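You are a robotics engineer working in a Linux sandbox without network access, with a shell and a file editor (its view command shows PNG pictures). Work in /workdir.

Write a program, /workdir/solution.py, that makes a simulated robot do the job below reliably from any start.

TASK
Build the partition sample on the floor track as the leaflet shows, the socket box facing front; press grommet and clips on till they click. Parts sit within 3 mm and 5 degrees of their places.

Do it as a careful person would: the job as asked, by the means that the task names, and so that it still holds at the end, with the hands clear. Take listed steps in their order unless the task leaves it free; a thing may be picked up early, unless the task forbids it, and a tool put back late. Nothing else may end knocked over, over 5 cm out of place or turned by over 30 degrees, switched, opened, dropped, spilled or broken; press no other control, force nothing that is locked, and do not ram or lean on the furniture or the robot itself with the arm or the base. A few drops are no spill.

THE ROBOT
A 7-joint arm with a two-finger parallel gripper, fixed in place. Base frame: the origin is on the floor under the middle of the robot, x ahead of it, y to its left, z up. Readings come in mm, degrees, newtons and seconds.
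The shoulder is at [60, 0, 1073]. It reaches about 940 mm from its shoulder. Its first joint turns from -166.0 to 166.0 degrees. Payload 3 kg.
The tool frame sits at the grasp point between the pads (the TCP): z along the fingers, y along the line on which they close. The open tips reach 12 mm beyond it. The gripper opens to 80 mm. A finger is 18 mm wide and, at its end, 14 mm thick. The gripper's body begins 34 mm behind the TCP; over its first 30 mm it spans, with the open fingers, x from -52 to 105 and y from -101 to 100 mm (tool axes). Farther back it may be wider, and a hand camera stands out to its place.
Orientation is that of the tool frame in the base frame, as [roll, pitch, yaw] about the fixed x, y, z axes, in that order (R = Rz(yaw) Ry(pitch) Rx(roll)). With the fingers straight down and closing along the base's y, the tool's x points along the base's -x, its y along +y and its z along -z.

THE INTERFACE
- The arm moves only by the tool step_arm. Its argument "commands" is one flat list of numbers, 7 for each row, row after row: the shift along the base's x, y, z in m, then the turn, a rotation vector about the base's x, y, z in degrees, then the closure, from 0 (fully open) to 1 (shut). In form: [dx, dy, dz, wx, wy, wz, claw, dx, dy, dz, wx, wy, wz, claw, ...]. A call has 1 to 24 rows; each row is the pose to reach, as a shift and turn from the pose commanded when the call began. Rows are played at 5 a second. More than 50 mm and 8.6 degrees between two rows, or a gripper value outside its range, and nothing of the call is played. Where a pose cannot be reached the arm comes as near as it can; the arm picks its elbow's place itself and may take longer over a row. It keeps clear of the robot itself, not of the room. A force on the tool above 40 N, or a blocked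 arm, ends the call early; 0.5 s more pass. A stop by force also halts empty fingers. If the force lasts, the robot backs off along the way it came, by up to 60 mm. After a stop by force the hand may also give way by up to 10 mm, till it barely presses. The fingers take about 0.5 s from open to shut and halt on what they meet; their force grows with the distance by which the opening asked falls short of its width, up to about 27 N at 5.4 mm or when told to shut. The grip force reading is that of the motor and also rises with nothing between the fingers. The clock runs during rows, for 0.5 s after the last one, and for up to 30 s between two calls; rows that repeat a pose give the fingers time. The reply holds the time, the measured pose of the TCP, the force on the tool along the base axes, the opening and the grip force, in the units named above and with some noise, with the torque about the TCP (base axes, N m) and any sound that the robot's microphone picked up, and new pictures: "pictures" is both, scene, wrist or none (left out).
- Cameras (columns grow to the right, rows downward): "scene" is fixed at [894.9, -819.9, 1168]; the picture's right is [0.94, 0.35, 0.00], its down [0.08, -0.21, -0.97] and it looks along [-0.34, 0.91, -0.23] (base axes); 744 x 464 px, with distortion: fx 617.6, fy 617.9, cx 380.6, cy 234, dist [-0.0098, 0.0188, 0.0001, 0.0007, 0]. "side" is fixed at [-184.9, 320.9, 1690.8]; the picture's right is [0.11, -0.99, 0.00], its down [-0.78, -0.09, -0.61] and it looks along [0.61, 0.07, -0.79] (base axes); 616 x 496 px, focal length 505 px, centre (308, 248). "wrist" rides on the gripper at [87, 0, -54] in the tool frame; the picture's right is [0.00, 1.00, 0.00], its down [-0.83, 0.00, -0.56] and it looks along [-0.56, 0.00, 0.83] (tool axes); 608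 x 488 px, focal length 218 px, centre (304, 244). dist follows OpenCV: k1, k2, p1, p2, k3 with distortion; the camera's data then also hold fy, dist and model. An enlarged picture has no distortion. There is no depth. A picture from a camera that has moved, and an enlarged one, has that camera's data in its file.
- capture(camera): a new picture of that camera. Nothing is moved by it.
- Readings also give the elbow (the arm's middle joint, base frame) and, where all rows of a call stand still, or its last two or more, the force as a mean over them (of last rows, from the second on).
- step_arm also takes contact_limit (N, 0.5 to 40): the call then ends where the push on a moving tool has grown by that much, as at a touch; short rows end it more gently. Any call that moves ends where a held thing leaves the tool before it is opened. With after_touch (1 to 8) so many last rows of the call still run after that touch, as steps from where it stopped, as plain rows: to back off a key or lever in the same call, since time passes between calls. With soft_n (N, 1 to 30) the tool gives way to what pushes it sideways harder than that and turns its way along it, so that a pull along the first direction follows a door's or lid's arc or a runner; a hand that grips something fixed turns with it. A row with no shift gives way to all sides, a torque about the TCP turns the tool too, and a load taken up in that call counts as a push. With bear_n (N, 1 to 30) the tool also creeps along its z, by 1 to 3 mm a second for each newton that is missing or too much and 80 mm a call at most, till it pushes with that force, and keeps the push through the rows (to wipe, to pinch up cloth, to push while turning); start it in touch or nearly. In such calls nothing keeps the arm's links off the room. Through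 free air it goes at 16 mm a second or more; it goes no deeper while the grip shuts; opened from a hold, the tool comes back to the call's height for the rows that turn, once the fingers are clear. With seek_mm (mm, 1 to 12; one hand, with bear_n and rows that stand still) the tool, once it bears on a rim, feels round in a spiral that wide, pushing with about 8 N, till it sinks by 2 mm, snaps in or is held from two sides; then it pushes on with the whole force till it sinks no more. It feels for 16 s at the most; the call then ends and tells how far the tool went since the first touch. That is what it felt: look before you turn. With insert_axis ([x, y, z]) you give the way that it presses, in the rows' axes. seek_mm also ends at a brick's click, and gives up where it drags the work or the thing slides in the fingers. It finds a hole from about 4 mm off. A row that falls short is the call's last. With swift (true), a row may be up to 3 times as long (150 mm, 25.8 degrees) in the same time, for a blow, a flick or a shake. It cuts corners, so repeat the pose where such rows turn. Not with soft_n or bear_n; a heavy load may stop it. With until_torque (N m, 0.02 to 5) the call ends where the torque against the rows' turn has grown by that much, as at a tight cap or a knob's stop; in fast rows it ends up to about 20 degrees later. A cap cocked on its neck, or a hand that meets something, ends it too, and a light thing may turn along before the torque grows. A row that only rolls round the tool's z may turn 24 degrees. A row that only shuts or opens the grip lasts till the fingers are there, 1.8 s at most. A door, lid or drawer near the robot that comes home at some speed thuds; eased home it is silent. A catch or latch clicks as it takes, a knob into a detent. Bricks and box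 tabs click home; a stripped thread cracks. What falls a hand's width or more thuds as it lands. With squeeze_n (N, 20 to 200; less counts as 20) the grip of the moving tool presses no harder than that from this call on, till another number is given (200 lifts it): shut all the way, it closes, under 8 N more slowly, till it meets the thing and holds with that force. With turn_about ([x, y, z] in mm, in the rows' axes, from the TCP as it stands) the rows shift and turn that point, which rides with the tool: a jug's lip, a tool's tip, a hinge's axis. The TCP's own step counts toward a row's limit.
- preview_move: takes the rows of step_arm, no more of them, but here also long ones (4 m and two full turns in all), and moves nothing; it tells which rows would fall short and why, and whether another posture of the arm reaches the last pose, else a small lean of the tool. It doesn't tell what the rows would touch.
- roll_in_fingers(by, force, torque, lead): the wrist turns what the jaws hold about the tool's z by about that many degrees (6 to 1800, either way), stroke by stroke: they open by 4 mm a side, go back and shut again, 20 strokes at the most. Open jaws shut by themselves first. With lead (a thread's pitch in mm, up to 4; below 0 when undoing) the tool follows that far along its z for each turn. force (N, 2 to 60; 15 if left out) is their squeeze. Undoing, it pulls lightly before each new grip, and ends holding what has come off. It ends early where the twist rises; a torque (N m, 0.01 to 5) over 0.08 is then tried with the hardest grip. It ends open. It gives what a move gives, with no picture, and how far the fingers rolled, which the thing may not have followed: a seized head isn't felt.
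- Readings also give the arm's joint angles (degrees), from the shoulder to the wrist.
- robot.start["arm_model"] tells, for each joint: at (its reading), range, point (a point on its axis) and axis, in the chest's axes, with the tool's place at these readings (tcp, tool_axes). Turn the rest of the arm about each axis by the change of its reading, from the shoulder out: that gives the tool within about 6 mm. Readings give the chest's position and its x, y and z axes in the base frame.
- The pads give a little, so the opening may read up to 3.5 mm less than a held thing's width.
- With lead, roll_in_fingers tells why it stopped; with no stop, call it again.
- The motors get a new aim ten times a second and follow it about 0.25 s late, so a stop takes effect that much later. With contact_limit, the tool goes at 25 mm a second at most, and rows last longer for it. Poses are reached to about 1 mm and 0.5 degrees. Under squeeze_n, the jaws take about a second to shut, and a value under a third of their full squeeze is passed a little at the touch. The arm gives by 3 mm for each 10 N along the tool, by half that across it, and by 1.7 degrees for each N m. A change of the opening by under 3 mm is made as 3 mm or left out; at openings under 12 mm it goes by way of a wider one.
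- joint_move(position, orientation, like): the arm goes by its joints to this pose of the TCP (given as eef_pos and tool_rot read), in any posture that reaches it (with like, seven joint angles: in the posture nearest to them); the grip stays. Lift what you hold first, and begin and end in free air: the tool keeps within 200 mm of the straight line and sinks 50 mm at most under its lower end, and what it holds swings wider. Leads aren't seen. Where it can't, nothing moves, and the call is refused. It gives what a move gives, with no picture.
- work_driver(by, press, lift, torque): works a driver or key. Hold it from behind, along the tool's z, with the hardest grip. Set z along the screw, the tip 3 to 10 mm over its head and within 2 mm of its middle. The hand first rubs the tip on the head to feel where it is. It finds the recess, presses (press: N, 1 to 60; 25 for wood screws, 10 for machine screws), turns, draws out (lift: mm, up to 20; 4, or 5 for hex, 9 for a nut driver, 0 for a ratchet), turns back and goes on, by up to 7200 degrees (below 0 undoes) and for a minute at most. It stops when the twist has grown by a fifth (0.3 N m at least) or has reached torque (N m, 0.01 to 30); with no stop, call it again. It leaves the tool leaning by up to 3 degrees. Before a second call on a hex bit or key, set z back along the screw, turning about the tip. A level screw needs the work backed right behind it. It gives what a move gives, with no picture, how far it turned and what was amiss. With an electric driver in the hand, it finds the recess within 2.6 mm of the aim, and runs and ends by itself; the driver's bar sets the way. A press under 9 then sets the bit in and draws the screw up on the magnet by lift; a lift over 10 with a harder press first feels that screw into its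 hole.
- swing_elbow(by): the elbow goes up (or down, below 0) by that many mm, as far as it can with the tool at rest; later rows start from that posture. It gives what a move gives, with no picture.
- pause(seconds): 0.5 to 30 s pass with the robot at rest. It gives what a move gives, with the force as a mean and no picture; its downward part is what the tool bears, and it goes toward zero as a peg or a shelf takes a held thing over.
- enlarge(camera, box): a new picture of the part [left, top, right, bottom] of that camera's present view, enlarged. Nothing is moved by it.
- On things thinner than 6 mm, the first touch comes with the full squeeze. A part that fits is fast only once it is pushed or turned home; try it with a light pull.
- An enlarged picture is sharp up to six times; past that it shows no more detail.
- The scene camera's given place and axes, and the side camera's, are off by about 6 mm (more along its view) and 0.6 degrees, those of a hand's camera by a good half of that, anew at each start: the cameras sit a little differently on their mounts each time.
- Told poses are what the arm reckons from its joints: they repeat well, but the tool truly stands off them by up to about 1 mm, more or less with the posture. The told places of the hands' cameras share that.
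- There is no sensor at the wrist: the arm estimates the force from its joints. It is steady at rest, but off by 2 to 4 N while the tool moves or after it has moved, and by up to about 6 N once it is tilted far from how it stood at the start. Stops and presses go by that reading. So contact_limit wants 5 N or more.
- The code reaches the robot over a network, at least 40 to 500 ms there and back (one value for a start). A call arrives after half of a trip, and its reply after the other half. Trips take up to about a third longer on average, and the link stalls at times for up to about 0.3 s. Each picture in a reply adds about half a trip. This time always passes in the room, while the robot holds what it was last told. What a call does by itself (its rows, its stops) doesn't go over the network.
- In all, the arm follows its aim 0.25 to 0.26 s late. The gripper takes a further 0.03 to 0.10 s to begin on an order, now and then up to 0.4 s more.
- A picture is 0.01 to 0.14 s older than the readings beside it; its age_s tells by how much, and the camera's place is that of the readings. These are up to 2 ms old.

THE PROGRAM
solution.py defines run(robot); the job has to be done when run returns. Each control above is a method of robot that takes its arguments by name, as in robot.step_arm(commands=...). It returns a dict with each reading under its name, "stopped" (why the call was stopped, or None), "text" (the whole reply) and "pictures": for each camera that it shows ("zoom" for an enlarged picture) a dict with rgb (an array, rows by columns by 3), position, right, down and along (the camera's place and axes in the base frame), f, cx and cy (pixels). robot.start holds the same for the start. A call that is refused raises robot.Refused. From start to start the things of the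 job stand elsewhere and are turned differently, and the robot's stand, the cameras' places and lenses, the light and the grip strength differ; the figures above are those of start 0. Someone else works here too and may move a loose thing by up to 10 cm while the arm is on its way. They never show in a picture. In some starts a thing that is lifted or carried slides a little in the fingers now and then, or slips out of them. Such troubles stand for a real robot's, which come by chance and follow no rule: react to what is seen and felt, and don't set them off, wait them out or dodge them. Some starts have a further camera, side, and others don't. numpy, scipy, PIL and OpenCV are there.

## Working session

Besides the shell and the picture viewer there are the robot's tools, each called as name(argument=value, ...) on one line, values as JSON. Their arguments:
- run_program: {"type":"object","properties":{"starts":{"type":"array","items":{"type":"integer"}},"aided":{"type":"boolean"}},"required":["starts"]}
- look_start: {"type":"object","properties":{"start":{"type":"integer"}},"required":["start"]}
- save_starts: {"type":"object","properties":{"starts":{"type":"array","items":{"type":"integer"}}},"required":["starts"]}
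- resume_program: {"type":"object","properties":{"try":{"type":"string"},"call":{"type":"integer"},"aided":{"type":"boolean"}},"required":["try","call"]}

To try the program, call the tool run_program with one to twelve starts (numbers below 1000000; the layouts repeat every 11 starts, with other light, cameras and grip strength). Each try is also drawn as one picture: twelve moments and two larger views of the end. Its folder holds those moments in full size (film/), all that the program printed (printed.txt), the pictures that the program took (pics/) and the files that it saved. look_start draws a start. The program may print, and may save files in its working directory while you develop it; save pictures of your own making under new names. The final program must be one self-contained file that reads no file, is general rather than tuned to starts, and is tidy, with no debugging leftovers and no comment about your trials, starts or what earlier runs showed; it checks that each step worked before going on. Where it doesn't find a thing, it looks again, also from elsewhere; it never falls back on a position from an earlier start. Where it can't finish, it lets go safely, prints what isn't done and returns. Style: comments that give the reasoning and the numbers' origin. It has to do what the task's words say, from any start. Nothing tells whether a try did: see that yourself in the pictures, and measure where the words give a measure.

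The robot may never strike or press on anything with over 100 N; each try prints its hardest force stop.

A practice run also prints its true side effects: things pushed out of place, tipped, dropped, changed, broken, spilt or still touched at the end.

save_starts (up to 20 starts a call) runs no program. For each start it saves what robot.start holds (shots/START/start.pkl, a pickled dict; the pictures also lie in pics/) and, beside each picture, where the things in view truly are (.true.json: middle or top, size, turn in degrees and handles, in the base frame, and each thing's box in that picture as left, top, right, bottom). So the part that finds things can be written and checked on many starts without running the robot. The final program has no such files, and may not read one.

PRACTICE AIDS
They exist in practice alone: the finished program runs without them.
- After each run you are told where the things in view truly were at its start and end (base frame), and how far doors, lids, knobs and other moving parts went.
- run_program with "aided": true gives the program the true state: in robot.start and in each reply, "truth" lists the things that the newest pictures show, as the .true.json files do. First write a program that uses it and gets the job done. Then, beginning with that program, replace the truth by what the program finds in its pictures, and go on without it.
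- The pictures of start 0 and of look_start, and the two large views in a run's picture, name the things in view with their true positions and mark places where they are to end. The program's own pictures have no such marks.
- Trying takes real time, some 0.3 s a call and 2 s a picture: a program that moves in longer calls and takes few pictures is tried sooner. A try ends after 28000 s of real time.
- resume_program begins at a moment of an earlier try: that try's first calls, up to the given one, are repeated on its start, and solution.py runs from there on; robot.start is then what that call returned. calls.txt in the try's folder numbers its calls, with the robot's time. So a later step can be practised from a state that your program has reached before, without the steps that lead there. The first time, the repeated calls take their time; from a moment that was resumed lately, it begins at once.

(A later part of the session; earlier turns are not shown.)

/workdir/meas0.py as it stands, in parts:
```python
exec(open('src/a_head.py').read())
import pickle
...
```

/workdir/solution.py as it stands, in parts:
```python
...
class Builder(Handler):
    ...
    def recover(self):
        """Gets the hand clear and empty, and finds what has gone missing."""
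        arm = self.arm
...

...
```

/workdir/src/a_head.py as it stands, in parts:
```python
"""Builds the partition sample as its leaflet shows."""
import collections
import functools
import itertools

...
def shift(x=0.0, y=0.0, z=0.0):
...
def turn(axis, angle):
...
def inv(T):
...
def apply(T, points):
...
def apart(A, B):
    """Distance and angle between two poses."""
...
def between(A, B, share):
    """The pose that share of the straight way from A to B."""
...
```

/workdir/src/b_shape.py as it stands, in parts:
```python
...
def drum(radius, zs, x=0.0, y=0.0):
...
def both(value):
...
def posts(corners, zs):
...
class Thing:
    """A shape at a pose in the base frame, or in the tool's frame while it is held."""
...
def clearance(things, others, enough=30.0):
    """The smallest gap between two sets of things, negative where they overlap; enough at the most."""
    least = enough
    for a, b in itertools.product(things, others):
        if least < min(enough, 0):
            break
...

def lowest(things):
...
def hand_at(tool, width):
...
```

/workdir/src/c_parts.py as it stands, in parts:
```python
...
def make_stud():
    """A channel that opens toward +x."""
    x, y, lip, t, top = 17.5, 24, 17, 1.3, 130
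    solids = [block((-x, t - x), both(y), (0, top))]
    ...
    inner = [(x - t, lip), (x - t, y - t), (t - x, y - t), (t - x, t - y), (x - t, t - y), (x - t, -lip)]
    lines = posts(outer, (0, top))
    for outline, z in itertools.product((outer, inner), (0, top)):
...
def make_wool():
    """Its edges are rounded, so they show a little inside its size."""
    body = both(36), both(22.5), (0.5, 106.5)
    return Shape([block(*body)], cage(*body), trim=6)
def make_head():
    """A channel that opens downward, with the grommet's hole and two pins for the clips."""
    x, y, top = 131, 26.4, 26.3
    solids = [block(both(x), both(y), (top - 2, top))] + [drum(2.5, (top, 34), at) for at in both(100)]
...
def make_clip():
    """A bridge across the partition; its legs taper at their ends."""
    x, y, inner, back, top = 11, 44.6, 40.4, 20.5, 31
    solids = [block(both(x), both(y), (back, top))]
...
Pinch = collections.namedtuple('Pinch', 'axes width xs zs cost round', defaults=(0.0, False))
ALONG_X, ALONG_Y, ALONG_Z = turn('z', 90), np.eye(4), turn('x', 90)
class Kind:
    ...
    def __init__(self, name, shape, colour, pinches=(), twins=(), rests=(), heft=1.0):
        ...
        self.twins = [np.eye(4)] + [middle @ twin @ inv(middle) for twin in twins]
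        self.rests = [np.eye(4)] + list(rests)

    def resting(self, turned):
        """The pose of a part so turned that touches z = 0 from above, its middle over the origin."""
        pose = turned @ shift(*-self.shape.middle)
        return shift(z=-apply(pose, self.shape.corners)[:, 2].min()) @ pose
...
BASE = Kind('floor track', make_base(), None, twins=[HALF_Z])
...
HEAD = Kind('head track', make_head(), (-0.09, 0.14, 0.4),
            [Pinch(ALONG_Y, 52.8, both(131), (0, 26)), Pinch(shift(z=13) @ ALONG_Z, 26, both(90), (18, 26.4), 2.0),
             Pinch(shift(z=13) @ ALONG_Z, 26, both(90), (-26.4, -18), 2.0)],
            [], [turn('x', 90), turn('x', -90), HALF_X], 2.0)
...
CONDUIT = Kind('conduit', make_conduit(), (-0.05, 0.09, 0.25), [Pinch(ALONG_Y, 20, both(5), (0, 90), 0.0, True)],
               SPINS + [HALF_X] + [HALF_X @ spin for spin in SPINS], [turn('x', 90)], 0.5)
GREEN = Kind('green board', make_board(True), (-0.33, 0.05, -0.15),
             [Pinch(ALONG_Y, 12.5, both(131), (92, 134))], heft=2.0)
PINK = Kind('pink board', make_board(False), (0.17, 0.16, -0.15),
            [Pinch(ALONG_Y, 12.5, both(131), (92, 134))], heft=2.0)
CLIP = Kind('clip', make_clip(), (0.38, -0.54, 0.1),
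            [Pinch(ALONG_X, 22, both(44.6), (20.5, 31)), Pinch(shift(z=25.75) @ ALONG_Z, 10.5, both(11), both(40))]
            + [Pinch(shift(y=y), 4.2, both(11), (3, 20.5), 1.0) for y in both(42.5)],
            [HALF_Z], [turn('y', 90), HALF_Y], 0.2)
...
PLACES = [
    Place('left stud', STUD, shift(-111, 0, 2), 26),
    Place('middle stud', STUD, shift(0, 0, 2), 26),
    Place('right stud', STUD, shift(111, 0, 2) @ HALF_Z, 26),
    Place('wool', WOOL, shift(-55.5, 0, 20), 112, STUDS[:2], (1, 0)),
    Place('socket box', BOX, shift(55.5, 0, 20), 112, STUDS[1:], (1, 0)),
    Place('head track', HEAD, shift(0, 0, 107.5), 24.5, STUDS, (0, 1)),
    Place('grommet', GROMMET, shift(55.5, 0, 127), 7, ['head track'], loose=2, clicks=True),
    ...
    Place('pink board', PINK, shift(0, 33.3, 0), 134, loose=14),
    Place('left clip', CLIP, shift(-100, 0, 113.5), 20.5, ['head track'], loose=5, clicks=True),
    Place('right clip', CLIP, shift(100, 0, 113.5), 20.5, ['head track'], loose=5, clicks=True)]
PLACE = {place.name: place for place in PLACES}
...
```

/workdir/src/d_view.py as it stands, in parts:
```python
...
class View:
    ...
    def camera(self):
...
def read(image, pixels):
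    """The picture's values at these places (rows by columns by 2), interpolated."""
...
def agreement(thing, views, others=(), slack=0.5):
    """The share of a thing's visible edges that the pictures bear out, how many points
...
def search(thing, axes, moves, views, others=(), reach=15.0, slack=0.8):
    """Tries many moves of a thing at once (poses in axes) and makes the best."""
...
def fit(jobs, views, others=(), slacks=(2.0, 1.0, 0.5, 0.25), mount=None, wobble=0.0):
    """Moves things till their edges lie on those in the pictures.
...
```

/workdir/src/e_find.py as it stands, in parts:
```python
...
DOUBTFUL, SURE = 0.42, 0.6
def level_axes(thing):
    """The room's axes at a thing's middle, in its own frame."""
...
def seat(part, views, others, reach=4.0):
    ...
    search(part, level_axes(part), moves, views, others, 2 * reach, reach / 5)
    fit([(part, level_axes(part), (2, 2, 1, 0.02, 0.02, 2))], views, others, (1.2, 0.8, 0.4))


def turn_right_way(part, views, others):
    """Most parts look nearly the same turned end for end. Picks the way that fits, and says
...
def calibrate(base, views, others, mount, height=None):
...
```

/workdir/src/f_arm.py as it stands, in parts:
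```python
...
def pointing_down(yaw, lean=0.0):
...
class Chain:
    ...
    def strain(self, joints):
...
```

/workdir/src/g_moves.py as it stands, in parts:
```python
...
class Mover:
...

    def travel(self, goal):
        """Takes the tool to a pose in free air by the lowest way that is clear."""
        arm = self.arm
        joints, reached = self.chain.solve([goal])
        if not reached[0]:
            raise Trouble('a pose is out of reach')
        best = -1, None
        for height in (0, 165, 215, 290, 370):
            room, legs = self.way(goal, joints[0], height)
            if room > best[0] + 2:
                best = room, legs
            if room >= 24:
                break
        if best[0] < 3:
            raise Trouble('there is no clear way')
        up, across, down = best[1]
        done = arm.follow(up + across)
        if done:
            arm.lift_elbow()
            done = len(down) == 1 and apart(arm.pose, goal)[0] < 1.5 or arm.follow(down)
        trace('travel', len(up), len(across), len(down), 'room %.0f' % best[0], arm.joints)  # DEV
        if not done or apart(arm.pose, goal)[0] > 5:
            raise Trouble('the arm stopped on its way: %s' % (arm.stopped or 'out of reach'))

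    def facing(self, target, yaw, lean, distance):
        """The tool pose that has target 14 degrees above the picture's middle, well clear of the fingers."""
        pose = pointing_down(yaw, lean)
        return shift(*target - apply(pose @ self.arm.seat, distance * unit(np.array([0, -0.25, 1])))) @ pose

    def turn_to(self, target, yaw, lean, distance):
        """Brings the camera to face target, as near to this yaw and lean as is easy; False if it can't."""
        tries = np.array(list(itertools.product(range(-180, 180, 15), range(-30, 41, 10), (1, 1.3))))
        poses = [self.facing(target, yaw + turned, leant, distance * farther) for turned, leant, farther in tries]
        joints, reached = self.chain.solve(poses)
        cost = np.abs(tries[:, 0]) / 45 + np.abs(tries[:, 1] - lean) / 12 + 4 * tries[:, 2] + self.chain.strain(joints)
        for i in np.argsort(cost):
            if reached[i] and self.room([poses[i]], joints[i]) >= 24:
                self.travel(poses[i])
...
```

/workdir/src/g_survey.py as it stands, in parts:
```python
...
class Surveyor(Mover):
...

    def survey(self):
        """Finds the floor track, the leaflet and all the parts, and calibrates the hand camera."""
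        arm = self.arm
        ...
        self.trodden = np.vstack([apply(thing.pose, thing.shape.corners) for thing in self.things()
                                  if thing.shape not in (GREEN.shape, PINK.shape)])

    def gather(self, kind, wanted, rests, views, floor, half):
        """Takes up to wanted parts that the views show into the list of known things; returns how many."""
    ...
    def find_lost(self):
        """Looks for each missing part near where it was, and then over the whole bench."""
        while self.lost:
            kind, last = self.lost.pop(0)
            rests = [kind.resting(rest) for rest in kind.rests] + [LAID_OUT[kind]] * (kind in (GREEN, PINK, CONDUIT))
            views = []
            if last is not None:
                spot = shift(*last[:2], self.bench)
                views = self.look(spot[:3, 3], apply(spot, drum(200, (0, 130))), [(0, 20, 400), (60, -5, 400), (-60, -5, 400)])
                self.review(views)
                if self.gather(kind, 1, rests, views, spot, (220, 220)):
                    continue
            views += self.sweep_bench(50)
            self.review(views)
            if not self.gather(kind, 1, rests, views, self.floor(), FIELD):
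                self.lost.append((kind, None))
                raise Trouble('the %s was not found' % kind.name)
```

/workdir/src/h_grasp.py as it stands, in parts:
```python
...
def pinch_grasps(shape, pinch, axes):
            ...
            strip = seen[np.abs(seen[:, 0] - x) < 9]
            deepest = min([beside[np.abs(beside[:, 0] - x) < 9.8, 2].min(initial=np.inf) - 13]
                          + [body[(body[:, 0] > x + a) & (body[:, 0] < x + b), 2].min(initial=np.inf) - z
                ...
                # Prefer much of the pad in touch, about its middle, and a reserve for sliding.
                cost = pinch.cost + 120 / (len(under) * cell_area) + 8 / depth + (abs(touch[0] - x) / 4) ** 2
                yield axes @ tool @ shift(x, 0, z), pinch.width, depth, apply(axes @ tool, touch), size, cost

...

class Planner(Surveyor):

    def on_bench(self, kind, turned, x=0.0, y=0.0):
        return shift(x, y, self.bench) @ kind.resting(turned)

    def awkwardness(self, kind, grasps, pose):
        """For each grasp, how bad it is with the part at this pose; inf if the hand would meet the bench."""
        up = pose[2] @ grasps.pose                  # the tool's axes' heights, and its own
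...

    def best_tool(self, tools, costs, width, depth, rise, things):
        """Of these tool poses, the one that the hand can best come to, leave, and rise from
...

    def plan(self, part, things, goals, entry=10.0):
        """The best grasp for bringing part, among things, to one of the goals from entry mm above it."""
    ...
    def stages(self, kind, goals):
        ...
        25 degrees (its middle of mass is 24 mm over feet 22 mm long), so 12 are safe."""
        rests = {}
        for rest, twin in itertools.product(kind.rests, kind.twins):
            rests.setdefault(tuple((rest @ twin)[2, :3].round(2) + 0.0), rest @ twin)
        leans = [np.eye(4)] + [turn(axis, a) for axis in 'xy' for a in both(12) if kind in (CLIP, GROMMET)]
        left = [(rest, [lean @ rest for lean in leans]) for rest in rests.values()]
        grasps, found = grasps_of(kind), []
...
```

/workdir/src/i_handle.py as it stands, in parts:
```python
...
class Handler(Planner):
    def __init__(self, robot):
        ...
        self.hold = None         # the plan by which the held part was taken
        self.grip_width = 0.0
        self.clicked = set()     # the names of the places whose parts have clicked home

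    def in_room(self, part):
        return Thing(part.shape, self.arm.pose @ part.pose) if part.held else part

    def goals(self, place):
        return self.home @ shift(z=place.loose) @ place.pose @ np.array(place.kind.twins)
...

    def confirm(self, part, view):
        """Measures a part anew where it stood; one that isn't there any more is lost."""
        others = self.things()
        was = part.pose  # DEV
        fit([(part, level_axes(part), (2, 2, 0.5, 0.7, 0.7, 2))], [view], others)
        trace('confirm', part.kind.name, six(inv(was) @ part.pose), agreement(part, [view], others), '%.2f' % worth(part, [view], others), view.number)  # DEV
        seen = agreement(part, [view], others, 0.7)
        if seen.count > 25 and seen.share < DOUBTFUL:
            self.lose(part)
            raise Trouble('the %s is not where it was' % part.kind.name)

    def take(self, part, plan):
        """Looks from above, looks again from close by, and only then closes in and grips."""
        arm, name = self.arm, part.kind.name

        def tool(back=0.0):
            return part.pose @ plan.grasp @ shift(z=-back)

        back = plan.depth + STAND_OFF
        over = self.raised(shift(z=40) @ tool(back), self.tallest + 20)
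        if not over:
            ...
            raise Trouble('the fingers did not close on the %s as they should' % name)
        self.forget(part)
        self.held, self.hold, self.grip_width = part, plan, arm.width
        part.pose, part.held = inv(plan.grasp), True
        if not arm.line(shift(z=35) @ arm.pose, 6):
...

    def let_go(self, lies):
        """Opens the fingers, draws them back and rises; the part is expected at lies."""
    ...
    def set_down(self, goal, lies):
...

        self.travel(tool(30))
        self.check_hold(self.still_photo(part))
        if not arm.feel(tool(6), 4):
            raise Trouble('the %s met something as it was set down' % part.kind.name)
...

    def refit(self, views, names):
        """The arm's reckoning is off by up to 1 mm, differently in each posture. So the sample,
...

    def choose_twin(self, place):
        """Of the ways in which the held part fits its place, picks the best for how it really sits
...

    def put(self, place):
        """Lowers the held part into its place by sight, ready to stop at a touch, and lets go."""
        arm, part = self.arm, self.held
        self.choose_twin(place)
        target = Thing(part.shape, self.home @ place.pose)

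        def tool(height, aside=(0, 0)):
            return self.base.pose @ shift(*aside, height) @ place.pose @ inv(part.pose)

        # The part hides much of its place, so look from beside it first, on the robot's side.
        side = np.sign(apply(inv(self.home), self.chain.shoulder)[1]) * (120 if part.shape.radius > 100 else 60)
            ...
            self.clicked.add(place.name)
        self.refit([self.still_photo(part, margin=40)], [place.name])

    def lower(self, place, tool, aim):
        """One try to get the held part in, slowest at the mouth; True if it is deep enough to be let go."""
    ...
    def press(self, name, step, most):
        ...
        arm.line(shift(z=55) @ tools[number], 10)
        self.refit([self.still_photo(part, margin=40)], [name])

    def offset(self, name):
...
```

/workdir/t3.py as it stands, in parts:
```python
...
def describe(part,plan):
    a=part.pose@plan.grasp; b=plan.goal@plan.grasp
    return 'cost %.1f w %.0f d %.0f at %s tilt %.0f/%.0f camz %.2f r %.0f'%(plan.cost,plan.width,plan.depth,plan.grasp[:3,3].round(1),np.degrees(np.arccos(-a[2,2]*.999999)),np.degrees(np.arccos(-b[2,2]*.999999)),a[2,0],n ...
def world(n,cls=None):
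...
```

```bash
cd /workdir; cat > sub.py <<'EOF'
def sub(p,a,b):
    p='/workdir/src/'+p; s=open(p).read(); assert s.count(a)==1,(p,s.count(a),a); open(p,'w').write(s.replace(a,b))
def span(p,a,b,new):
    p='/workdir/src/'+p; s=open(p).read(); i=s.index(a); j=s.index(b,i) if b else len(s); open(p,'w').write(s[:i]+new+s[j:])
EOF
python3 - <<'EOF'
from sub import *
# models
sub('c_parts.py','x, y, lip, t, top = 17.5, 24, 17, 1.3, 130','x, y, lip, t, top = 17.5, 24, 17, 1.5, 130')
sub('c_parts.py','lines = posts(outer, (0, top))','lines = posts(outer + [inner[0], inner[-1]], (0, top))')
sub('c_parts.py','(0.5, 106.5)','(0, 105.5)')
sub('c_parts.py','x, y, top = 131, 26.4, 26.3','x, y, top = 131, 26.5, 27')
sub('c_parts.py','11, 44.6, 40.4, 20.5, 31','11, 44.6, 40.4, 20, 31')
sub('c_parts.py','''[Pinch(ALONG_Y, 52.8, both(131), (0, 26)), Pinch(shift(z=13) @ ALONG_Z, 26, both(90), (18, 26.4), 2.0),
             Pinch(shift(z=13) @ ALONG_Z, 26, both(90), (-26.4, -18), 2.0)],''','''[Pinch(ALONG_Y, 53, both(131), (0, 27))]
            + [Pinch(shift(z=13.5) @ ALONG_Z, 27, both(90), flange, 2.0) for flange in ((23, 26.5), (-26.5, -23))],''')
sub('c_parts.py','''[Pinch(ALONG_X, 22, both(44.6), (20.5, 31)), Pinch(shift(z=25.75) @ ALONG_Z, 10.5, both(11), both(40))]
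            + [Pinch(shift(y=y), 4.2, both(11), (3, 20.5), 1.0) for y in both(42.5)],''','''[Pinch(ALONG_X, 22, both(44.6), (20, 31)), Pinch(shift(z=25.5) @ ALONG_Z, 11, both(11), both(40))]
            + [Pinch(shift(y=y), 4.2, both(11), (3, 20), 1.0) for y in both(42.5)],''')
sub('c_parts.py',"shift(0, 0, 107.5), 24.5","shift(0, 0, 107), 25")
sub('c_parts.py',"shift(-100, 0, 113.5), 20.5","shift(-100, 0, 114), 20")
sub('c_parts.py',"shift(100, 0, 113.5), 20.5","shift(100, 0, 114), 20")
# clearance is exact down to -4
sub('b_shape.py','''negative where they overlap; enough at the most."""''','''enough at the most; it is negative
    where they overlap, and not worked out any further below -4."""''')
sub('b_shape.py','if least < min(enough, 0):','if least < -4:')
# grasps
sub('h_grasp.py','np.abs(beside[:, 0] - x) < 9.8, 2].min(initial=np.inf) - 13]','np.abs(beside[:, 0] - x) < 11.2, 2].min(initial=np.inf) - 14]')
sub('h_grasp.py','''                cost = pinch.cost + 120 / (len(under) * cell_area) + 8 / depth + (abs(touch[0] - x) / 4) ** 2
''','''                cost = (pinch.cost + 120 / (len(under) * cell_area) + 8 / depth
                        + ((touch[0] - x) / 4) ** 2 + ((touch[2] - z - 3) / 7) ** 2)
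''')
span('h_grasp.py','    def best_tool(','    def plan(','''    def best_tool(self, tools, costs, width, depth, rise, things, margin=1.0):
        """Of these tool poses, the one that the hand can best come to, leave, and rise from
        by rise mm, with margin mm to spare: its cost and its number."""
        tried = np.flatnonzero(costs < np.inf)
        best = np.inf, None
        if not len(tried):
            return best
        joints, reached = self.chain.solve(np.vstack([tools[tried], shift(z=rise) @ tools[tried]]))
        joints = joints.reshape(2, -1, 7)
        costs = np.where(reached.reshape(2, -1).all(0), costs[tried] + 0.4 * self.chain.strain(joints).sum(0), np.inf)
        for failed in self.shunned:
            costs += [8 * np.exp(-np.sum((np.array(apart(failed, tool)) / 20) ** 2)) for tool in tools[tried]]
        for n in np.argsort(costs):
            if costs[n] + 0.3 >= best[0]:
                break
            tool = tools[tried[n]]
            back = tool @ shift(z=-depth - STAND_OFF)
            ways = [tool, between(tool, back, 0.5)] + [shift(z=z) @ back for z in (0, 30, 60, 90)]
            least = min(10.0, self.arm_room(joints[:, n], things) - 10)
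            for pose in ways + [shift(z=z) @ tool for z in range(20, int(rise), 20)]:
                least = clearance(hand_at(pose, width), things + [STAND], least) if least >= margin else least
            if least >= margin:
                best = min(best, (costs[n] + 3 / (least - margin + 1), tried[n]), key=lambda option: option[0])
        return best

''')
sub('h_grasp.py','''class Planner(Surveyor):

''','''class Planner(Surveyor):

    def __init__(self, robot):
        super().__init__(robot)
        self.shunned = []        # tool poses at which something went wrong; the next try is to differ

''')
# moving
span('g_moves.py','    def travel(','    def facing(','''    def travel(self, goal):
        """Takes the tool to a pose in free air by the lowest way that is clear. Where the
        robot can't follow that way, it goes on by another one."""
        arm = self.arm
        joints, reached = self.chain.solve([goal])
        heights = [0, 165, 215, 290, 370] if reached[0] else []
        for _ in range(3):
            best = -1, None, None
            for height in heights:
                room, legs = self.way(goal, joints[0], height)
                if room > best[0] + 2:
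                    best = room, legs, height
                if room >= 24:
                    break
            if best[0] < 3:
                break
            up, across, down = best[1]
            heights.remove(best[2])
            if arm.follow(up + across):
                arm.lift_elbow()
                if len(down) > 1 or apart(arm.pose, goal)[0] > 1.5:
                    arm.follow(down)
            trace('travel', len(up), len(across), len(down), 'room %.0f' % best[0], arm.joints)  # DEV
            if arm.stopped:
                raise Trouble('the arm was stopped on its way')
            if max(apart(arm.pose, goal)) < 4:
                return
        raise Trouble('there is no way to a pose')

    def rise(self, height):
        """Goes straight up till all that moves is this high over the bench, or as far as the arm can."""
        way = self.bench + height - lowest(self.moving(self.arm.pose))
        top = self.raised(self.arm.pose, height, self.arm.joints)
        if way > 1:
            self.arm.line(top[0] if top else shift(z=way) @ self.arm.pose, 12)

''')
span('g_moves.py','        for i in np.argsort(cost):',None,'''        good = (i for i in np.argsort(cost) if reached[i] and self.room([poses[i]], joints[i]) >= 24)
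        for i in itertools.islice(good, 0, 12, 4):
            with contextlib.suppress(Trouble):
                self.travel(poses[i])
                self.arm.rest()
                return True
        return False


''')
sub('a_head.py','import collections\n','import collections\nimport contextlib\n')
# survey
sub('e_find.py','(2, 2, 1, 0.02, 0.02, 2))], views, others, (1.2, 0.8, 0.4))','(2, 2, 0.3, 0.02, 0.02, 2))], views, others, (1.2, 0.8, 0.4))')
sub('g_survey.py','''    def survey(self):
        """Finds the floor track, the leaflet and all the parts, and calibrates the hand camera."""''','''    def survey(self):
        """Finds the floor track, the leaflet and all the parts, and calibrates the hand camera; returns its views."""''')
sub('g_survey.py','''not in (GREEN.shape, PINK.shape)])
''','''not in (GREEN.shape, PINK.shape)])
        return views
''')
span('g_survey.py','        while self.lost:',None,'''        while self.lost:
            kind, last = self.lost[0]
            rests = [kind.resting(rest) for rest in kind.rests] + [LAID_OUT[kind]] * (kind in (GREEN, PINK, CONDUIT))
            views, found = [], False
            if last is not None:
                spot = shift(*last[:2], self.bench)
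                views = self.look(spot[:3, 3], apply(spot, drum(200, (0, 130))), [(0, 20, 400), (60, -5, 400), (-60, -5, 400)])
                self.review(views)
                found = self.gather(kind, 1, rests, views, spot, (220, 220))
            if not found:
                views += self.sweep_bench(50)
                self.review(views)
                found = self.gather(kind, 1, rests, views, self.floor(), FIELD)
            if not found:
                raise Trouble('the %s was not found' % kind.name)
            self.lost.pop(0)


''')
# handling
sub('i_handle.py','''        self.grip_width = 0.0
''','''        self.grip_width = 0.0
        self.origins = []        # where it can go back to
        self.aim = None          # the tool pose that the work at hand leads to
''')
sub('i_handle.py','''    def confirm(self, part, view):''','''    def feel_height(self, views):
        """The pictures leave a doubt of 2 mm about how far the fingertips lie ahead of the camera.
        A light touch on a block of the floor track (20 mm high) settles it."""
        arm = self.arm
        tools = np.array([self.home @ shift(x, 0, 20 + 12) @ pointing_down(yaw) for x in both(55.5) for yaw in range(0, 360, 30)])
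        number = self.best_tool(shift(z=5) @ tools, np.zeros(len(tools)), 0, 0, 25, self.things(), 4)[1]
        if number is None:
            return
        self.travel(shift(z=30) @ tools[number])
        touched = arm.feel(shift(z=6) @ tools[number]) and not arm.feel(shift(z=-8) @ tools[number], 1)
        error = arm.pose[2, 3] - tools[number, 2, 3]
        trace('felt', touched, error, self.home[2, 3] + error, arm.force)  # DEV
        arm.line(shift(z=30) @ tools[number], 10)
        if touched and abs(error) < 4:
            calibrate(self.base, views, self.things(), arm.mount, self.home[2, 3] + error)
            self.home, self.bench = self.base.pose, self.floor()[2, 3]
            for thing in self.things([self.base]):
                thing.pose = shift(z=error) @ thing.pose

    def confirm(self, part, view):''')
sub('i_handle.py','''        back = plan.depth + STAND_OFF
        over =''','''        back, self.aim = plan.depth + STAND_OFF, tool()
        over =''')
sub('i_handle.py','''        self.forget(part)
        self.held, self.hold, self.grip_width = part, plan, arm.width
''','''        self.origins = [] if self.in_sample(part) else [part.pose @ twin for twin in part.kind.twins]
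        self.forget(part)
        self.held, self.hold, self.grip_width = part, plan, arm.width
''')
sub('i_handle.py','''    def goals(self, place):''','''    def in_sample(self, part):
        return (np.abs(apply(inv(self.home), part.middle)[:2]) < BASE.shape.high[:2]).all()

    def goals(self, place):''')
span('i_handle.py',"        was = part.pose  # DEV\n        slid",'    def let_go(','''        was = part.pose  # DEV
        near, far = Thing(part.shape, part.pose, True), Thing(part.shape, part.pose, True)
        fit([(part, inv(part.pose), (1.5, 0.5, 1.5, 0.7, 2, 1))], [view], slacks=(1.0, 0.5, 0.25))
        search(far, inv(far.pose), SLIDE_MOVES, [view])
        best = agreement(part, [view]).share + 0.04      # a slide has to explain the picture clearly better
        trace('hold', part.kind.name, six(part.pose @ inv(was)), '%.2f %d' % agreement(part, [view])[:2], view.number, self.arm.width)  # DEV
        for slid in (near, far):
            fit([(slid, inv(slid.pose), (3, 1, 3, 2, 3, 2))], [view])
            share = agreement(slid, [view]).share
            if share > best:
                best, part.pose = share, slid.pose
                trace('  SLID', six(part.pose @ inv(was)), '%.2f' % share)  # DEV

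''')
sub('i_handle.py','''        self.travel(tool(30))
        self.check_hold(self.still_photo(part))
        if not arm.feel(tool(6), 4):''','''        self.aim = tool(0)
        self.travel(tool(35))
        self.check_hold(self.still_photo(part))
        if not (arm.feel(tool(35)) and arm.feel(tool(6))):''')
sub('i_handle.py','''    def refit(self, views, names):''','''    def best_goal(self, goals, entry, costs=0.0):
        """The number of the goal that suits the held part best as it really sits in the fingers, if any does.
        The hand's shape is rounded outward, so a millimetre of overlap is allowed."""
        part, hold = self.held, self.hold
        grasp = Grasps(*(np.array([field]) for field in (inv(part.pose), hold.width, hold.depth, part.shape.middle, 1, 0)))
        costs = costs + np.concatenate([self.awkwardness(part.kind, grasp, goal) for goal in goals])
        return self.best_tool(goals @ inv(part.pose), costs, hold.width + LET_GO, hold.depth, entry + 30, self.things(), -1)[1]

    def park(self):
        """Puts the held part back where it was taken from, or else on a free spot. A board needs its rack."""
        kind, goals = self.held.kind, list(self.origins)
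        for spot in self.spots(self.held, self.things()) if kind not in (GREEN, PINK) else ():
            goals += [self.on_bench(kind, turn('z', yaw) @ rest, *spot) for rest in kind.lies for yaw in range(0, 360, 30)]
        number = self.best_goal(np.array(goals), 10, np.arange(len(goals)) >= len(self.origins)) if goals else None
        if number is None:
            raise Trouble('there is nowhere to put the %s down' % kind.name)
        self.hold = self.hold._replace(grasp=inv(self.held.pose))
        self.set_down(goals[number], goals[number])

    def refit(self, views, names):''')
span('i_handle.py','    def choose_twin(','        target = Thing(','''    def put(self, place):
        """Lowers the held part into its place by sight, ready to stop at a touch, and lets go."""
        arm, part = self.arm, self.held
        number = self.best_goal(self.goals(place), place.entry)
        if number is None:
            raise Trouble('the %s has slid too far in the fingers' % part.kind.name)
        # Name the part's axes anew, so that the chosen twin is the place's own pose.
        twin = part.kind.twins[number]
        part.pose, self.aim = part.pose @ inv(twin), self.goals(place)[number] @ inv(part.pose)
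''')
sub('i_handle.py','''        self.refit([self.still_photo(part, margin=40)], [place.name])

    def lower''','''        self.measure(place.name)

    def lower''')
sub('i_handle.py','''        self.refit([self.still_photo(part, margin=40)], [name])
''','''        self.measure(name)

    def measure(self, name):
        """Sees how a part sits from where the hand has risen, and in case of doubt from two more sides."""
        part = self.built[name]
        start, views = part.pose, [self.still_photo(part, margin=40)]
        self.refit(views, [name])
        seen = agreement(part, views, self.things(), 0.7)
        if self.sits(name) and seen.share > SURE:
            return
        views += self.look(part.middle, outline(part, margin=40), [(60, -15, 280), (-60, -15, 280)])
        self.refit(views, [])
        part.pose = start
        if not locate(part, views, self.things()):
            self.lose(part)
            raise Trouble('the %s did not stay in its place' % name)
        trace('MEASURED', name, *self.offset(name), agreement(part, views, self.things()), [v.number for v in views])  # DEV
''')
sub('e_find.py','''def turn_right_way(''','''def locate(part, views, others, lifts=(0, 4, 8, 14, 22)):
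    """Fits a part that may sit on something, askew or too high; False if the views don't bear it out."""
    options = []
    for lift, slacks in itertools.product(lifts, ((1.5, 1, 0.5, 0.25), (6, 4, 2, 1, 0.5, 0.25))):
        option = Thing(part.shape, shift(z=lift) @ part.pose)
        rest = [other for other in others if other is not part]
        fit([(option, level_axes(option), (3, 3, 3, 3, 3, 3))], views, rest, slacks)
        options.append((agreement(option, views, rest, 0.7).share - 0.002 * apart(part.pose, option.pose)[0], option.pose))
    share, part.pose = max(options, key=lambda option: option[0])
    return share > DOUBTFUL + 0.05


def turn_right_way(''')
sub('c_parts.py','''        self.rests = [np.eye(4)] + list(rests)
''','''        self.rests = [np.eye(4)] + list(rests)
        # The same, but telling twins apart: they differ for a hand that holds the part.
        turns = [rest @ twin for rest in self.rests for twin in self.twins]
        self.lies = list({tuple(turned[2, :3].round(2) + 0.0): turned for turned in turns[::-1]}.values())
''')
sub('h_grasp.py','''        rests = {}
        for rest, twin in itertools.product(kind.rests, kind.twins):
            rests.setdefault(tuple((rest @ twin)[2, :3].round(2) + 0.0), rest @ twin)
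''','')
sub('h_grasp.py','for rest in rests.values()]','for rest in kind.lies]')
EOF
cat > src/j_job.py <<'EOF'
# ---------------------------------------------------------------------------
# The job.
# ---------------------------------------------------------------------------

PATIENCE = 10            # troubles at one step of the leaflet before giving up


class Builder(Handler):

    def done(self, place):
        return place.name in self.built and (not place.clicks or place.name in self.clicked)

    def carry(self, part, plan, lies):
        trace('detour', part.kind.name, 'cost %.1f' % plan.cost, plan.width, plan.depth, plan.grasp[:3, 3])  # DEV
        self.take(part, plan)
        self.set_down(plan.goal, lies)

    def move_aside(self, part):
        """Sets a part that is in the way on a free spot; False if it can't be taken."""
        things = self.things([part])
        goals = [self.on_bench(part.kind, turn('z', yaw) @ rest, *spot) for spot in self.spots(part, self.things())
                 for rest in part.kind.rests for yaw in range(0, 360, 45)]
        plan = self.plan(part, things, goals) if goals and part.kind not in (GREEN, PINK) else None
        if plan:
            self.carry(part, plan, plan.goal)
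        return bool(plan)

    def fetch(self, place):
        """Takes a part for this place. One that lies the wrong way is first set down so
        that it can be taken well; if that won't do, a neighbour has to make room."""
        goals = self.goals(place)
        for part in self.loose():
            if self.in_sample(part) and part.kind is not place.kind:
                self.move_aside(part)
        for most in (3, 2, 1, 0):
            parts = [part for part in self.loose() if part.kind is place.kind]
            parts = [part for part in parts if self.in_sample(part)] or parts
            plans = [(self.plan(part, self.things([part]), goals, place.entry), part) for part in parts]
            plans = [pair for pair in plans if pair[0]]
            if plans:
                plan, part = min(plans, key=lambda pair: pair[0].cost)
                trace('plan', place.name, 'cost %.1f' % plan.cost, plan.width, plan.depth, plan.grasp[:3, 3])  # DEV
                return self.take(part, plan)
            detours = ((part, self.detour(part, self.things([part]), goals, place.entry, carries))
                       for carries in range(1, most + 1) for part in parts)
            part, detour = next((pair for pair in detours if pair[1]), (None, None))
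            if not detour:
                break
            self.carry(part, *detour)
        gaps = [(clearance([part], parts, 130), part) for part in self.loose() if part not in parts]
        any(self.move_aside(part) for gap, part in sorted(gaps, key=lambda pair: pair[0]) if gap < 130)
        raise Trouble('there was no way to take the %s' % place.kind.name)

    def mend(self, place):
        """A part that sits too high is pressed down lightly; one that is still off is put in anew,
        twice at the most and if it can be taken at all."""
        name = place.name
        if not self.sits(name) and self.offset(name)[0][2] > 1.5:
            self.press(name, 1.5, 8)
        for _ in range(2):
            part = self.built[name]
            plan = not self.sits(name) and self.plan(part, self.things([part]), self.goals(place), place.entry)
            if plan:
                self.take(part, plan)
                self.put(place)

    def work(self, place):
        """One step of the leaflet."""
        trace('=====', place.name)  # DEV
        name = place.name
        if name not in self.built:
            self.fetch(place)
            self.put(place)
        if not place.clicks:
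            self.mend(place)
        # The robot stops a push at 40 N. Only a brisker one carries on to the 45 N that a fit may take.
        for step in (2, 7):
            if not self.done(place):
                self.press(name, step, 45)
        trace('offset', name, *self.offset(name))  # DEV
        if not self.done(place):
            self.forget(self.built[name])        # so that it is put on anew
            raise Trouble('it did not click')

    def recover(self):
        """Gets the hand clear and empty, and finds what has gone missing."""
        if self.held and not self.holding():
            self.lose(self.held)
        self.rise(self.tallest + 20)
        if self.held:
            self.check_hold(self.still_photo(self.held))
            self.park()
        self.find_lost()

    def build(self):
        views = self.survey()
        with contextlib.suppress(Trouble):
            self.feel_height(views)
        troubles, upset = collections.Counter(), bool(self.lost)
        while not all(map(self.done, PLACES)):
            place = next(place for place in PLACES if not self.done(place))
            try:
                if upset:
                    self.recover()
                upset = False
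                self.work(place)
            except Trouble as trouble:
                print('%s: %s' % (place.name, trouble))
                trace('TROUBLE', trouble, self.arm.stopped)  # DEV
                troubles[place.name] += 1
                if troubles[place.name] == PATIENCE:
                    return
                if self.aim is not None and not self.lost:
                    self.shunned.append(self.aim)
                upset, self.aim = True, None

    def withdraw(self):
        """Leaves the hand empty and clear of everything."""
        arm = self.arm
        if self.held and self.holding():
            with contextlib.suppress(Trouble):
                self.park()
        if self.held:
            arm.feel(shift(z=self.bench - lowest(self.moving(arm.pose))) @ arm.pose, limit=6)
            self.let_go(arm.pose @ self.held.pose)
        self.rise(280)


def run(robot):
    builder = Builder(robot)
    try:
        builder.build()
    except (Trouble, robot.Refused) as trouble:
        print('stopped: %s' % trouble)
    with contextlib.suppress(robot.Refused):
        builder.withdraw()
    for place in PLACES:
        if not builder.done(place):
            print('not done: %s' % place.name)
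        elif not builder.sits(place.name):
            print('may be off its place: %s' % place.name)
    trace('cpu', time.process_time())  # DEV


EOF
./build.sh; python3 t16.py | tail -n +10 | sed 's/  */ /g'; (python3 t3.py 1 4 0 2 3 > /tmp/a.txt &  python3 t3.py 10 5 6 7 8 9 > /tmp/b.txt; wait); cat /tmp/a.txt /tmp/b.txt | sed 's/  */ /g'
```

```text
box 5 dz [-0.14 -0.46 -0.33 -0.11 0.47] agree 0.89
 7 x [ 0. 23.5 72. ] -> [-0. 0.03 -0.34 0. ] n 230 w 0.96
stud 15 dz [-0.97 -0.66 -0.48 0.13 0.72 0.28 -0.75 -0.54 -1.55 -0.16 -0.12 0.3 -0.32 0.14 0.11] agree 0.82
 1 z [17.5 17. 65. ] -> [-0.99 0.08 0. 0. ] n 1037 w 0.83
 6 z [ 17.5 -17. 65. ] -> [-0.75 -0.05 0. 0. ] n 1105 w 0.82
 8 z [ 16. -17. 65.] -> [-0.31 -0.05 0. 0. ] n 1092 w 0.90
 15 x [ 0. 24. 130.] -> [ 0. 0.06 -0.34 0. ] n 390 w 0.78
 17 x [ -0. -24. 130.] -> [ 0. -0.09 -0.64 0. ] n 390 w 0.79
 22 x [ -0. -22.5 0. ] -> [-0. 0.43 -0.08 0. ] n 68 w 0.75
 25 x [ 0. 22.5 130. ] -> [ 0. -0.25 0.7 0. ] n 360 w 0.80
 27 x [ -0. -22.5 130. ] -> [-0. 0.15 0.73 0. ] n 360 w 0.79
wool 5 dz [-0.6 -0.88 -0.1 0.55 -0.33] agree 0.83
 6 y [ 36. -0. 105.5] -> [-0.04 -0. -0.05 0. ] n 110 w 0.49
head track 4 dz [0.44 0.65 0.5 0.18] agree 0.96
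 1 x [ -0. -26.5 27. ] -> [-0. -0.21 -0.61 0. ] n 651 w 0.98
 3 x [ 0. 26.5 27. ] -> [ 0. 0.24 -0.68 0. ] n 651 w 0.96
grommet 4 dz [ 0.27 -0.16 0.51 0.26] agree 0.83
conduit 4 dz [0.34 0.14 0.08 0.2 ] agree 0.78
 1 ring r=10.0 [0. 0. 0.] -> [ 0.06 -0.08 0.19 -0.11] n 172 w 0.18
green board 4 dz [1.71 1.45 0.97 1.44] agree 0.98
clip 4 dz [-0.1 0.11 -0.2 -0.28] agree 0.93
=== start 1 12 base r 563
 detour socket box cost 6.1 w 74 d 22 at [ 0. 2.5 65.5] tilt 20/20 camz 0.34 r 859 [-342. -145. -18.] 43.3s
socket box cost 3.8 w 47 d 12 at [ 0.2 -0. 72.7] tilt 5/5 camz -0.09 r 414 44.6s
grommet cost 6.8 w 35 d 10 at [-1.8 -1.1 19.7] tilt 10/10 camz 0.17 r 658 2.1s
 detour left clip cost 4.0 w 11 d 16 at [-10.1 0.3 25.5] tilt 20/8 camz 0.34 r 766 [-355. -152. -7.] 12.1s
 detour left clip cost 15.1 w 4 d 10 at [-17.4 -42.5 10.6] tilt 30/48 camz -0.50 r 371 [-342. -145. -18.] 16.3s
left clip cost 2.6 w 22 d 12 at [ 0. 0. 31.] tilt 0/0 camz 0.00 r 414 19.2s
 detour right clip cost 1.8 w 11 d 16 at [-7. 6.1 25.5] tilt 0/0 camz -0.00 r 482 [-350. -158. -7.] 10.3s
 detour right clip cost 14.9 w 4 d 10 at [-17.4 -42.5 10.6] tilt 30/48 camz -0.50 r 379 [-342. -145. -18.] 13.9s
right clip cost 3.3 w 22 d 12 at [ 0. 24.6 31.7] tilt 5/5 camz 0.09 r 419 16.1s
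 total 99s
=== start 4 12 base r 694
pink board cost 22.2 w 12 d 12 at [ 92.9 -0. 136.5] tilt 20/20 camz -0.34 r 826 0.8s
 detour left clip cost 15.4 w 4 d 10 at [-17.4 42.5 10.6] tilt 30/48 camz -0.50 r 586 [ 63. -166. -18.] 4.1s
 detour right clip cost 1.7 w 11 d 16 at [-7. 6.1 25.5] tilt 0/0 camz -0.00 r 465 [ 208. -169. -7.] 8.1s
 detour right clip cost 15.1 w 4 d 10 at [-17.4 42.5 10.6] tilt 30/48 camz -0.50 r 562 [ 219. -180. -18.] 11.8s
right clip cost 3.7 w 22 d 12 at [ 0. 23.8 31. ] tilt 0/0 camz 0.00 r 523 14.2s
 total 32s
=== start 0 12 base r 540
 detour left clip cost 15.8 w 4 d 10 at [-17.4 42.5 10.6] tilt 30/48 camz -0.50 r 388 [460. -49. -18.] 4.5s
 detour right clip cost 15.2 w 4 d 10 at [-17.4 -42.5 10.6] tilt 30/48 camz -0.50 r 641 [460. -49. -18.] 3.0s
 total 22s
=== start 2 12 base r 597
right stud cost 8.9 w 35 d 16 at [ 0. -23.3 125.8] tilt 25/25 camz 0.42 r 881 0.6s
 detour left clip cost 15.9 w 4 d 10 at [-17.4 42.5 10.6] tilt 30/48 camz -0.50 r 518 [-250. -105. -18.] 4.1s
 detour right clip cost 14.9 w 4 d 10 at [-17.4 -42.5 10.6] tilt 30/48 camz -0.50 r 640 [-250. -105. -18.] 3.5s
 total 23s
=== start 3 12 base r 595
socket box cost 7.1 w 28 d 10 at [ 1.4 0.8 87.9] tilt 10/10 camz -0.17 r 814 1.9s
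 detour left clip cost 16.1 w 4 d 10 at [-18. 42.5 11. ] tilt 35/43 camz -0.57 r 654 [-375. -172. -18.] 4.4s
 detour right clip cost 15.4 w 4 d 10 at [-17.4 42.5 10.6] tilt 30/48 camz -0.50 r 534 [-375. -172. -18.] 3.8s
 total 25s
=== start 10 12 base r 618
grommet cost 6.9 w 35 d 10 at [-0. -2.1 19.7] tilt 10/10 camz -0.17 r 738 2.8s
pink board cost 5.9 w 12 d 10 at [ 6.8 -0. 138.3] tilt 15/15 camz -0.26 r 834 0.9s
 detour left clip cost 1.7 w 11 d 16 at [-7. -6.1 25.5] tilt 0/0 camz -0.00 r 444 [341. 134. -7.] 16.7s
 detour left clip cost 15.7 w 4 d 10 at [-17.4 42.5 10.6] tilt 30/48 camz -0.50 r 694 [-113. -139. -18.] 20.4s
left clip cost 2.7 w 22 d 12 at [ -0. -13.6 31. ] tilt 0/0 camz -0.00 r 529 23.1s
 detour right clip cost 15.3 w 4 d 10 at [-17.4 -42.5 10.6] tilt 30/48 camz -0.50 r 540 [-113. -139. -18.] 3.9s
 total 49s
=== start 5 12 base r 588
 detour left clip cost 16.7 w 4 d 10 at [-18. 42.5 11. ] tilt 35/43 camz -0.57 r 439 [-335. -137. -18.] 4.2s
 detour right clip cost 15.8 w 4 d 10 at [-17.4 42.5 10.6] tilt 30/48 camz -0.50 r 645 [-335. -137. -18.] 3.2s
 total 25s
=== start 6 12 base r 595
 detour left clip cost 15.1 w 4 d 10 at [-17.4 -42.5 10.6] tilt 30/48 camz -0.50 r 402 [ 108. -154. -18.] 4.6s
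 detour right clip cost 15.0 w 4 d 10 at [-17.4 42.5 10.6] tilt 30/48 camz -0.50 r 720 [ 108. -154. -18.] 3.6s
 total 27s
=== start 7 12 base r 432
 detour left clip cost 2.4 w 11 d 16 at [-7. -6.1 25.5] tilt 0/0 camz -0.00 r 342 [-288. -149. -7.] 10.0s
 detour left clip cost 15.3 w 4 d 10 at [-17.4 42.5 10.6] tilt 30/48 camz -0.50 r 459 [296. 111. -18.] 14.2s
left clip cost 2.5 w 22 d 12 at [ 0. 0. 31.] tilt 0/0 camz 0.00 r 566 17.5s
 detour right clip cost 15.0 w 4 d 10 at [-17.4 -42.5 10.6] tilt 30/48 camz -0.50 r 536 [-304. -149. -18.] 3.1s
 total 41s
=== start 8 12 base r 618
grommet cost 6.5 w 35 d 10 at [ 1.8 -1.1 19.7] tilt 10/10 camz 0.17 r 749 1.7s
pink board cost 5.9 w 12 d 10 at [ 6.8 -0. 138.3] tilt 15/15 camz -0.26 r 834 0.5s
 detour left clip cost 14.9 w 4 d 10 at [-17.4 -42.5 10.6] tilt 30/48 camz -0.50 r 589 [-136. -164. -18.] 4.7s
 detour right clip cost 15.5 w 4 d 10 at [-17.4 -42.5 10.6] tilt 30/48 camz -0.50 r 582 [-136. -164. -18.] 4.1s
 total 26s
=== start 9 12 base r 556
grommet cost 6.6 w 35 d 10 at [ 1.8 1.1 19.7] tilt 10/10 camz -0.17 r 673 2.2s
 detour left clip cost 2.6 w 11 d 16 at [ -9.3 -15.5 25.5] tilt 15/3 camz -0.26 r 525 [281. 114. -7.] 7.1s
 detour left clip cost 15.0 w 4 d 10 at [-17.4 42.5 10.6] tilt 30/48 camz -0.50 r 708 [296. 110. -18.] 11.1s
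left clip cost 2.4 w 22 d 12 at [ 0. 0. 31.] tilt 0/0 camz 0.00 r 665 13.9s
 detour right clip cost 16.4 w 4 d 10 at [-17.4 42.5 10.6] tilt 30/48 camz -0.50 r 427 [296. 110. -18.] 3.8s
 total 34s
```

```bash
cd /workdir && ls && ls src && wc -l src/*.py solution.py && cat build.sh log.sh
```

```text
base0.py
build.sh
cal0.pkl
cal1.pkl
cal10.pkl
dev.py
fmt.py
hand_view.py
log.sh
m5.py
meas0.py
meas1.py
meas2.py
meas3.py
meas4.py
mont.py
old_handle.py
pics
runs
shots
solution.py
src
start0
sub.py
t1.py
t10.py
t11.py
t12.py
t13.py
t14.py
t15.py
t16.py
t2.py
t3.py
t4.py
t5.py
t6.py
t7.py
t8.py
t9.py
t_ik.py
v
x_job.py
x_survey.py
a_head.py
b_shape.py
c_parts.py
d_view.py
e_find.py
f_arm.py
g_moves.py
g_survey.py
h_grasp.py
i_handle.py
j_job.py
z_dev.py
    77 src/a_head.py
   177 src/b_shape.py
   190 src/c_parts.py
   215 src/d_view.py
   215 src/e_find.py
   187 src/f_arm.py
   150 src/g_moves.py
   169 src/g_survey.py
   224 src/h_grasp.py
   313 src/i_handle.py
   144 src/j_job.py
    20 src/z_dev.py
  2081 solution.py
  4162 total
#!/bin/bash
# build.sh [extra file]: concatenates the sources into solution.py
cd /workdir; cat src/*.py $1 > solution.py; python3 -c "import ast;ast.parse(open('solution.py').read())"
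#!/bin/bash
cat runs/$1*/trace.txt | grep -v "^travel\|^reply {'stopped': None" | sed 's/np.float64(\([0-9.]\{3,4\}\)[0-9]*)/\1/g; s/: the force on the tool changed by as much.*as far along as the tool got//; s/Agreement(share=\(0.[0-9][0-9]\)[0-9]*, count=\([0-9]*\), offered=\([0-9]*\))/A(\1 \2\/\3)/g; s/  */ /g' | cut -c1-${2:-170}
```

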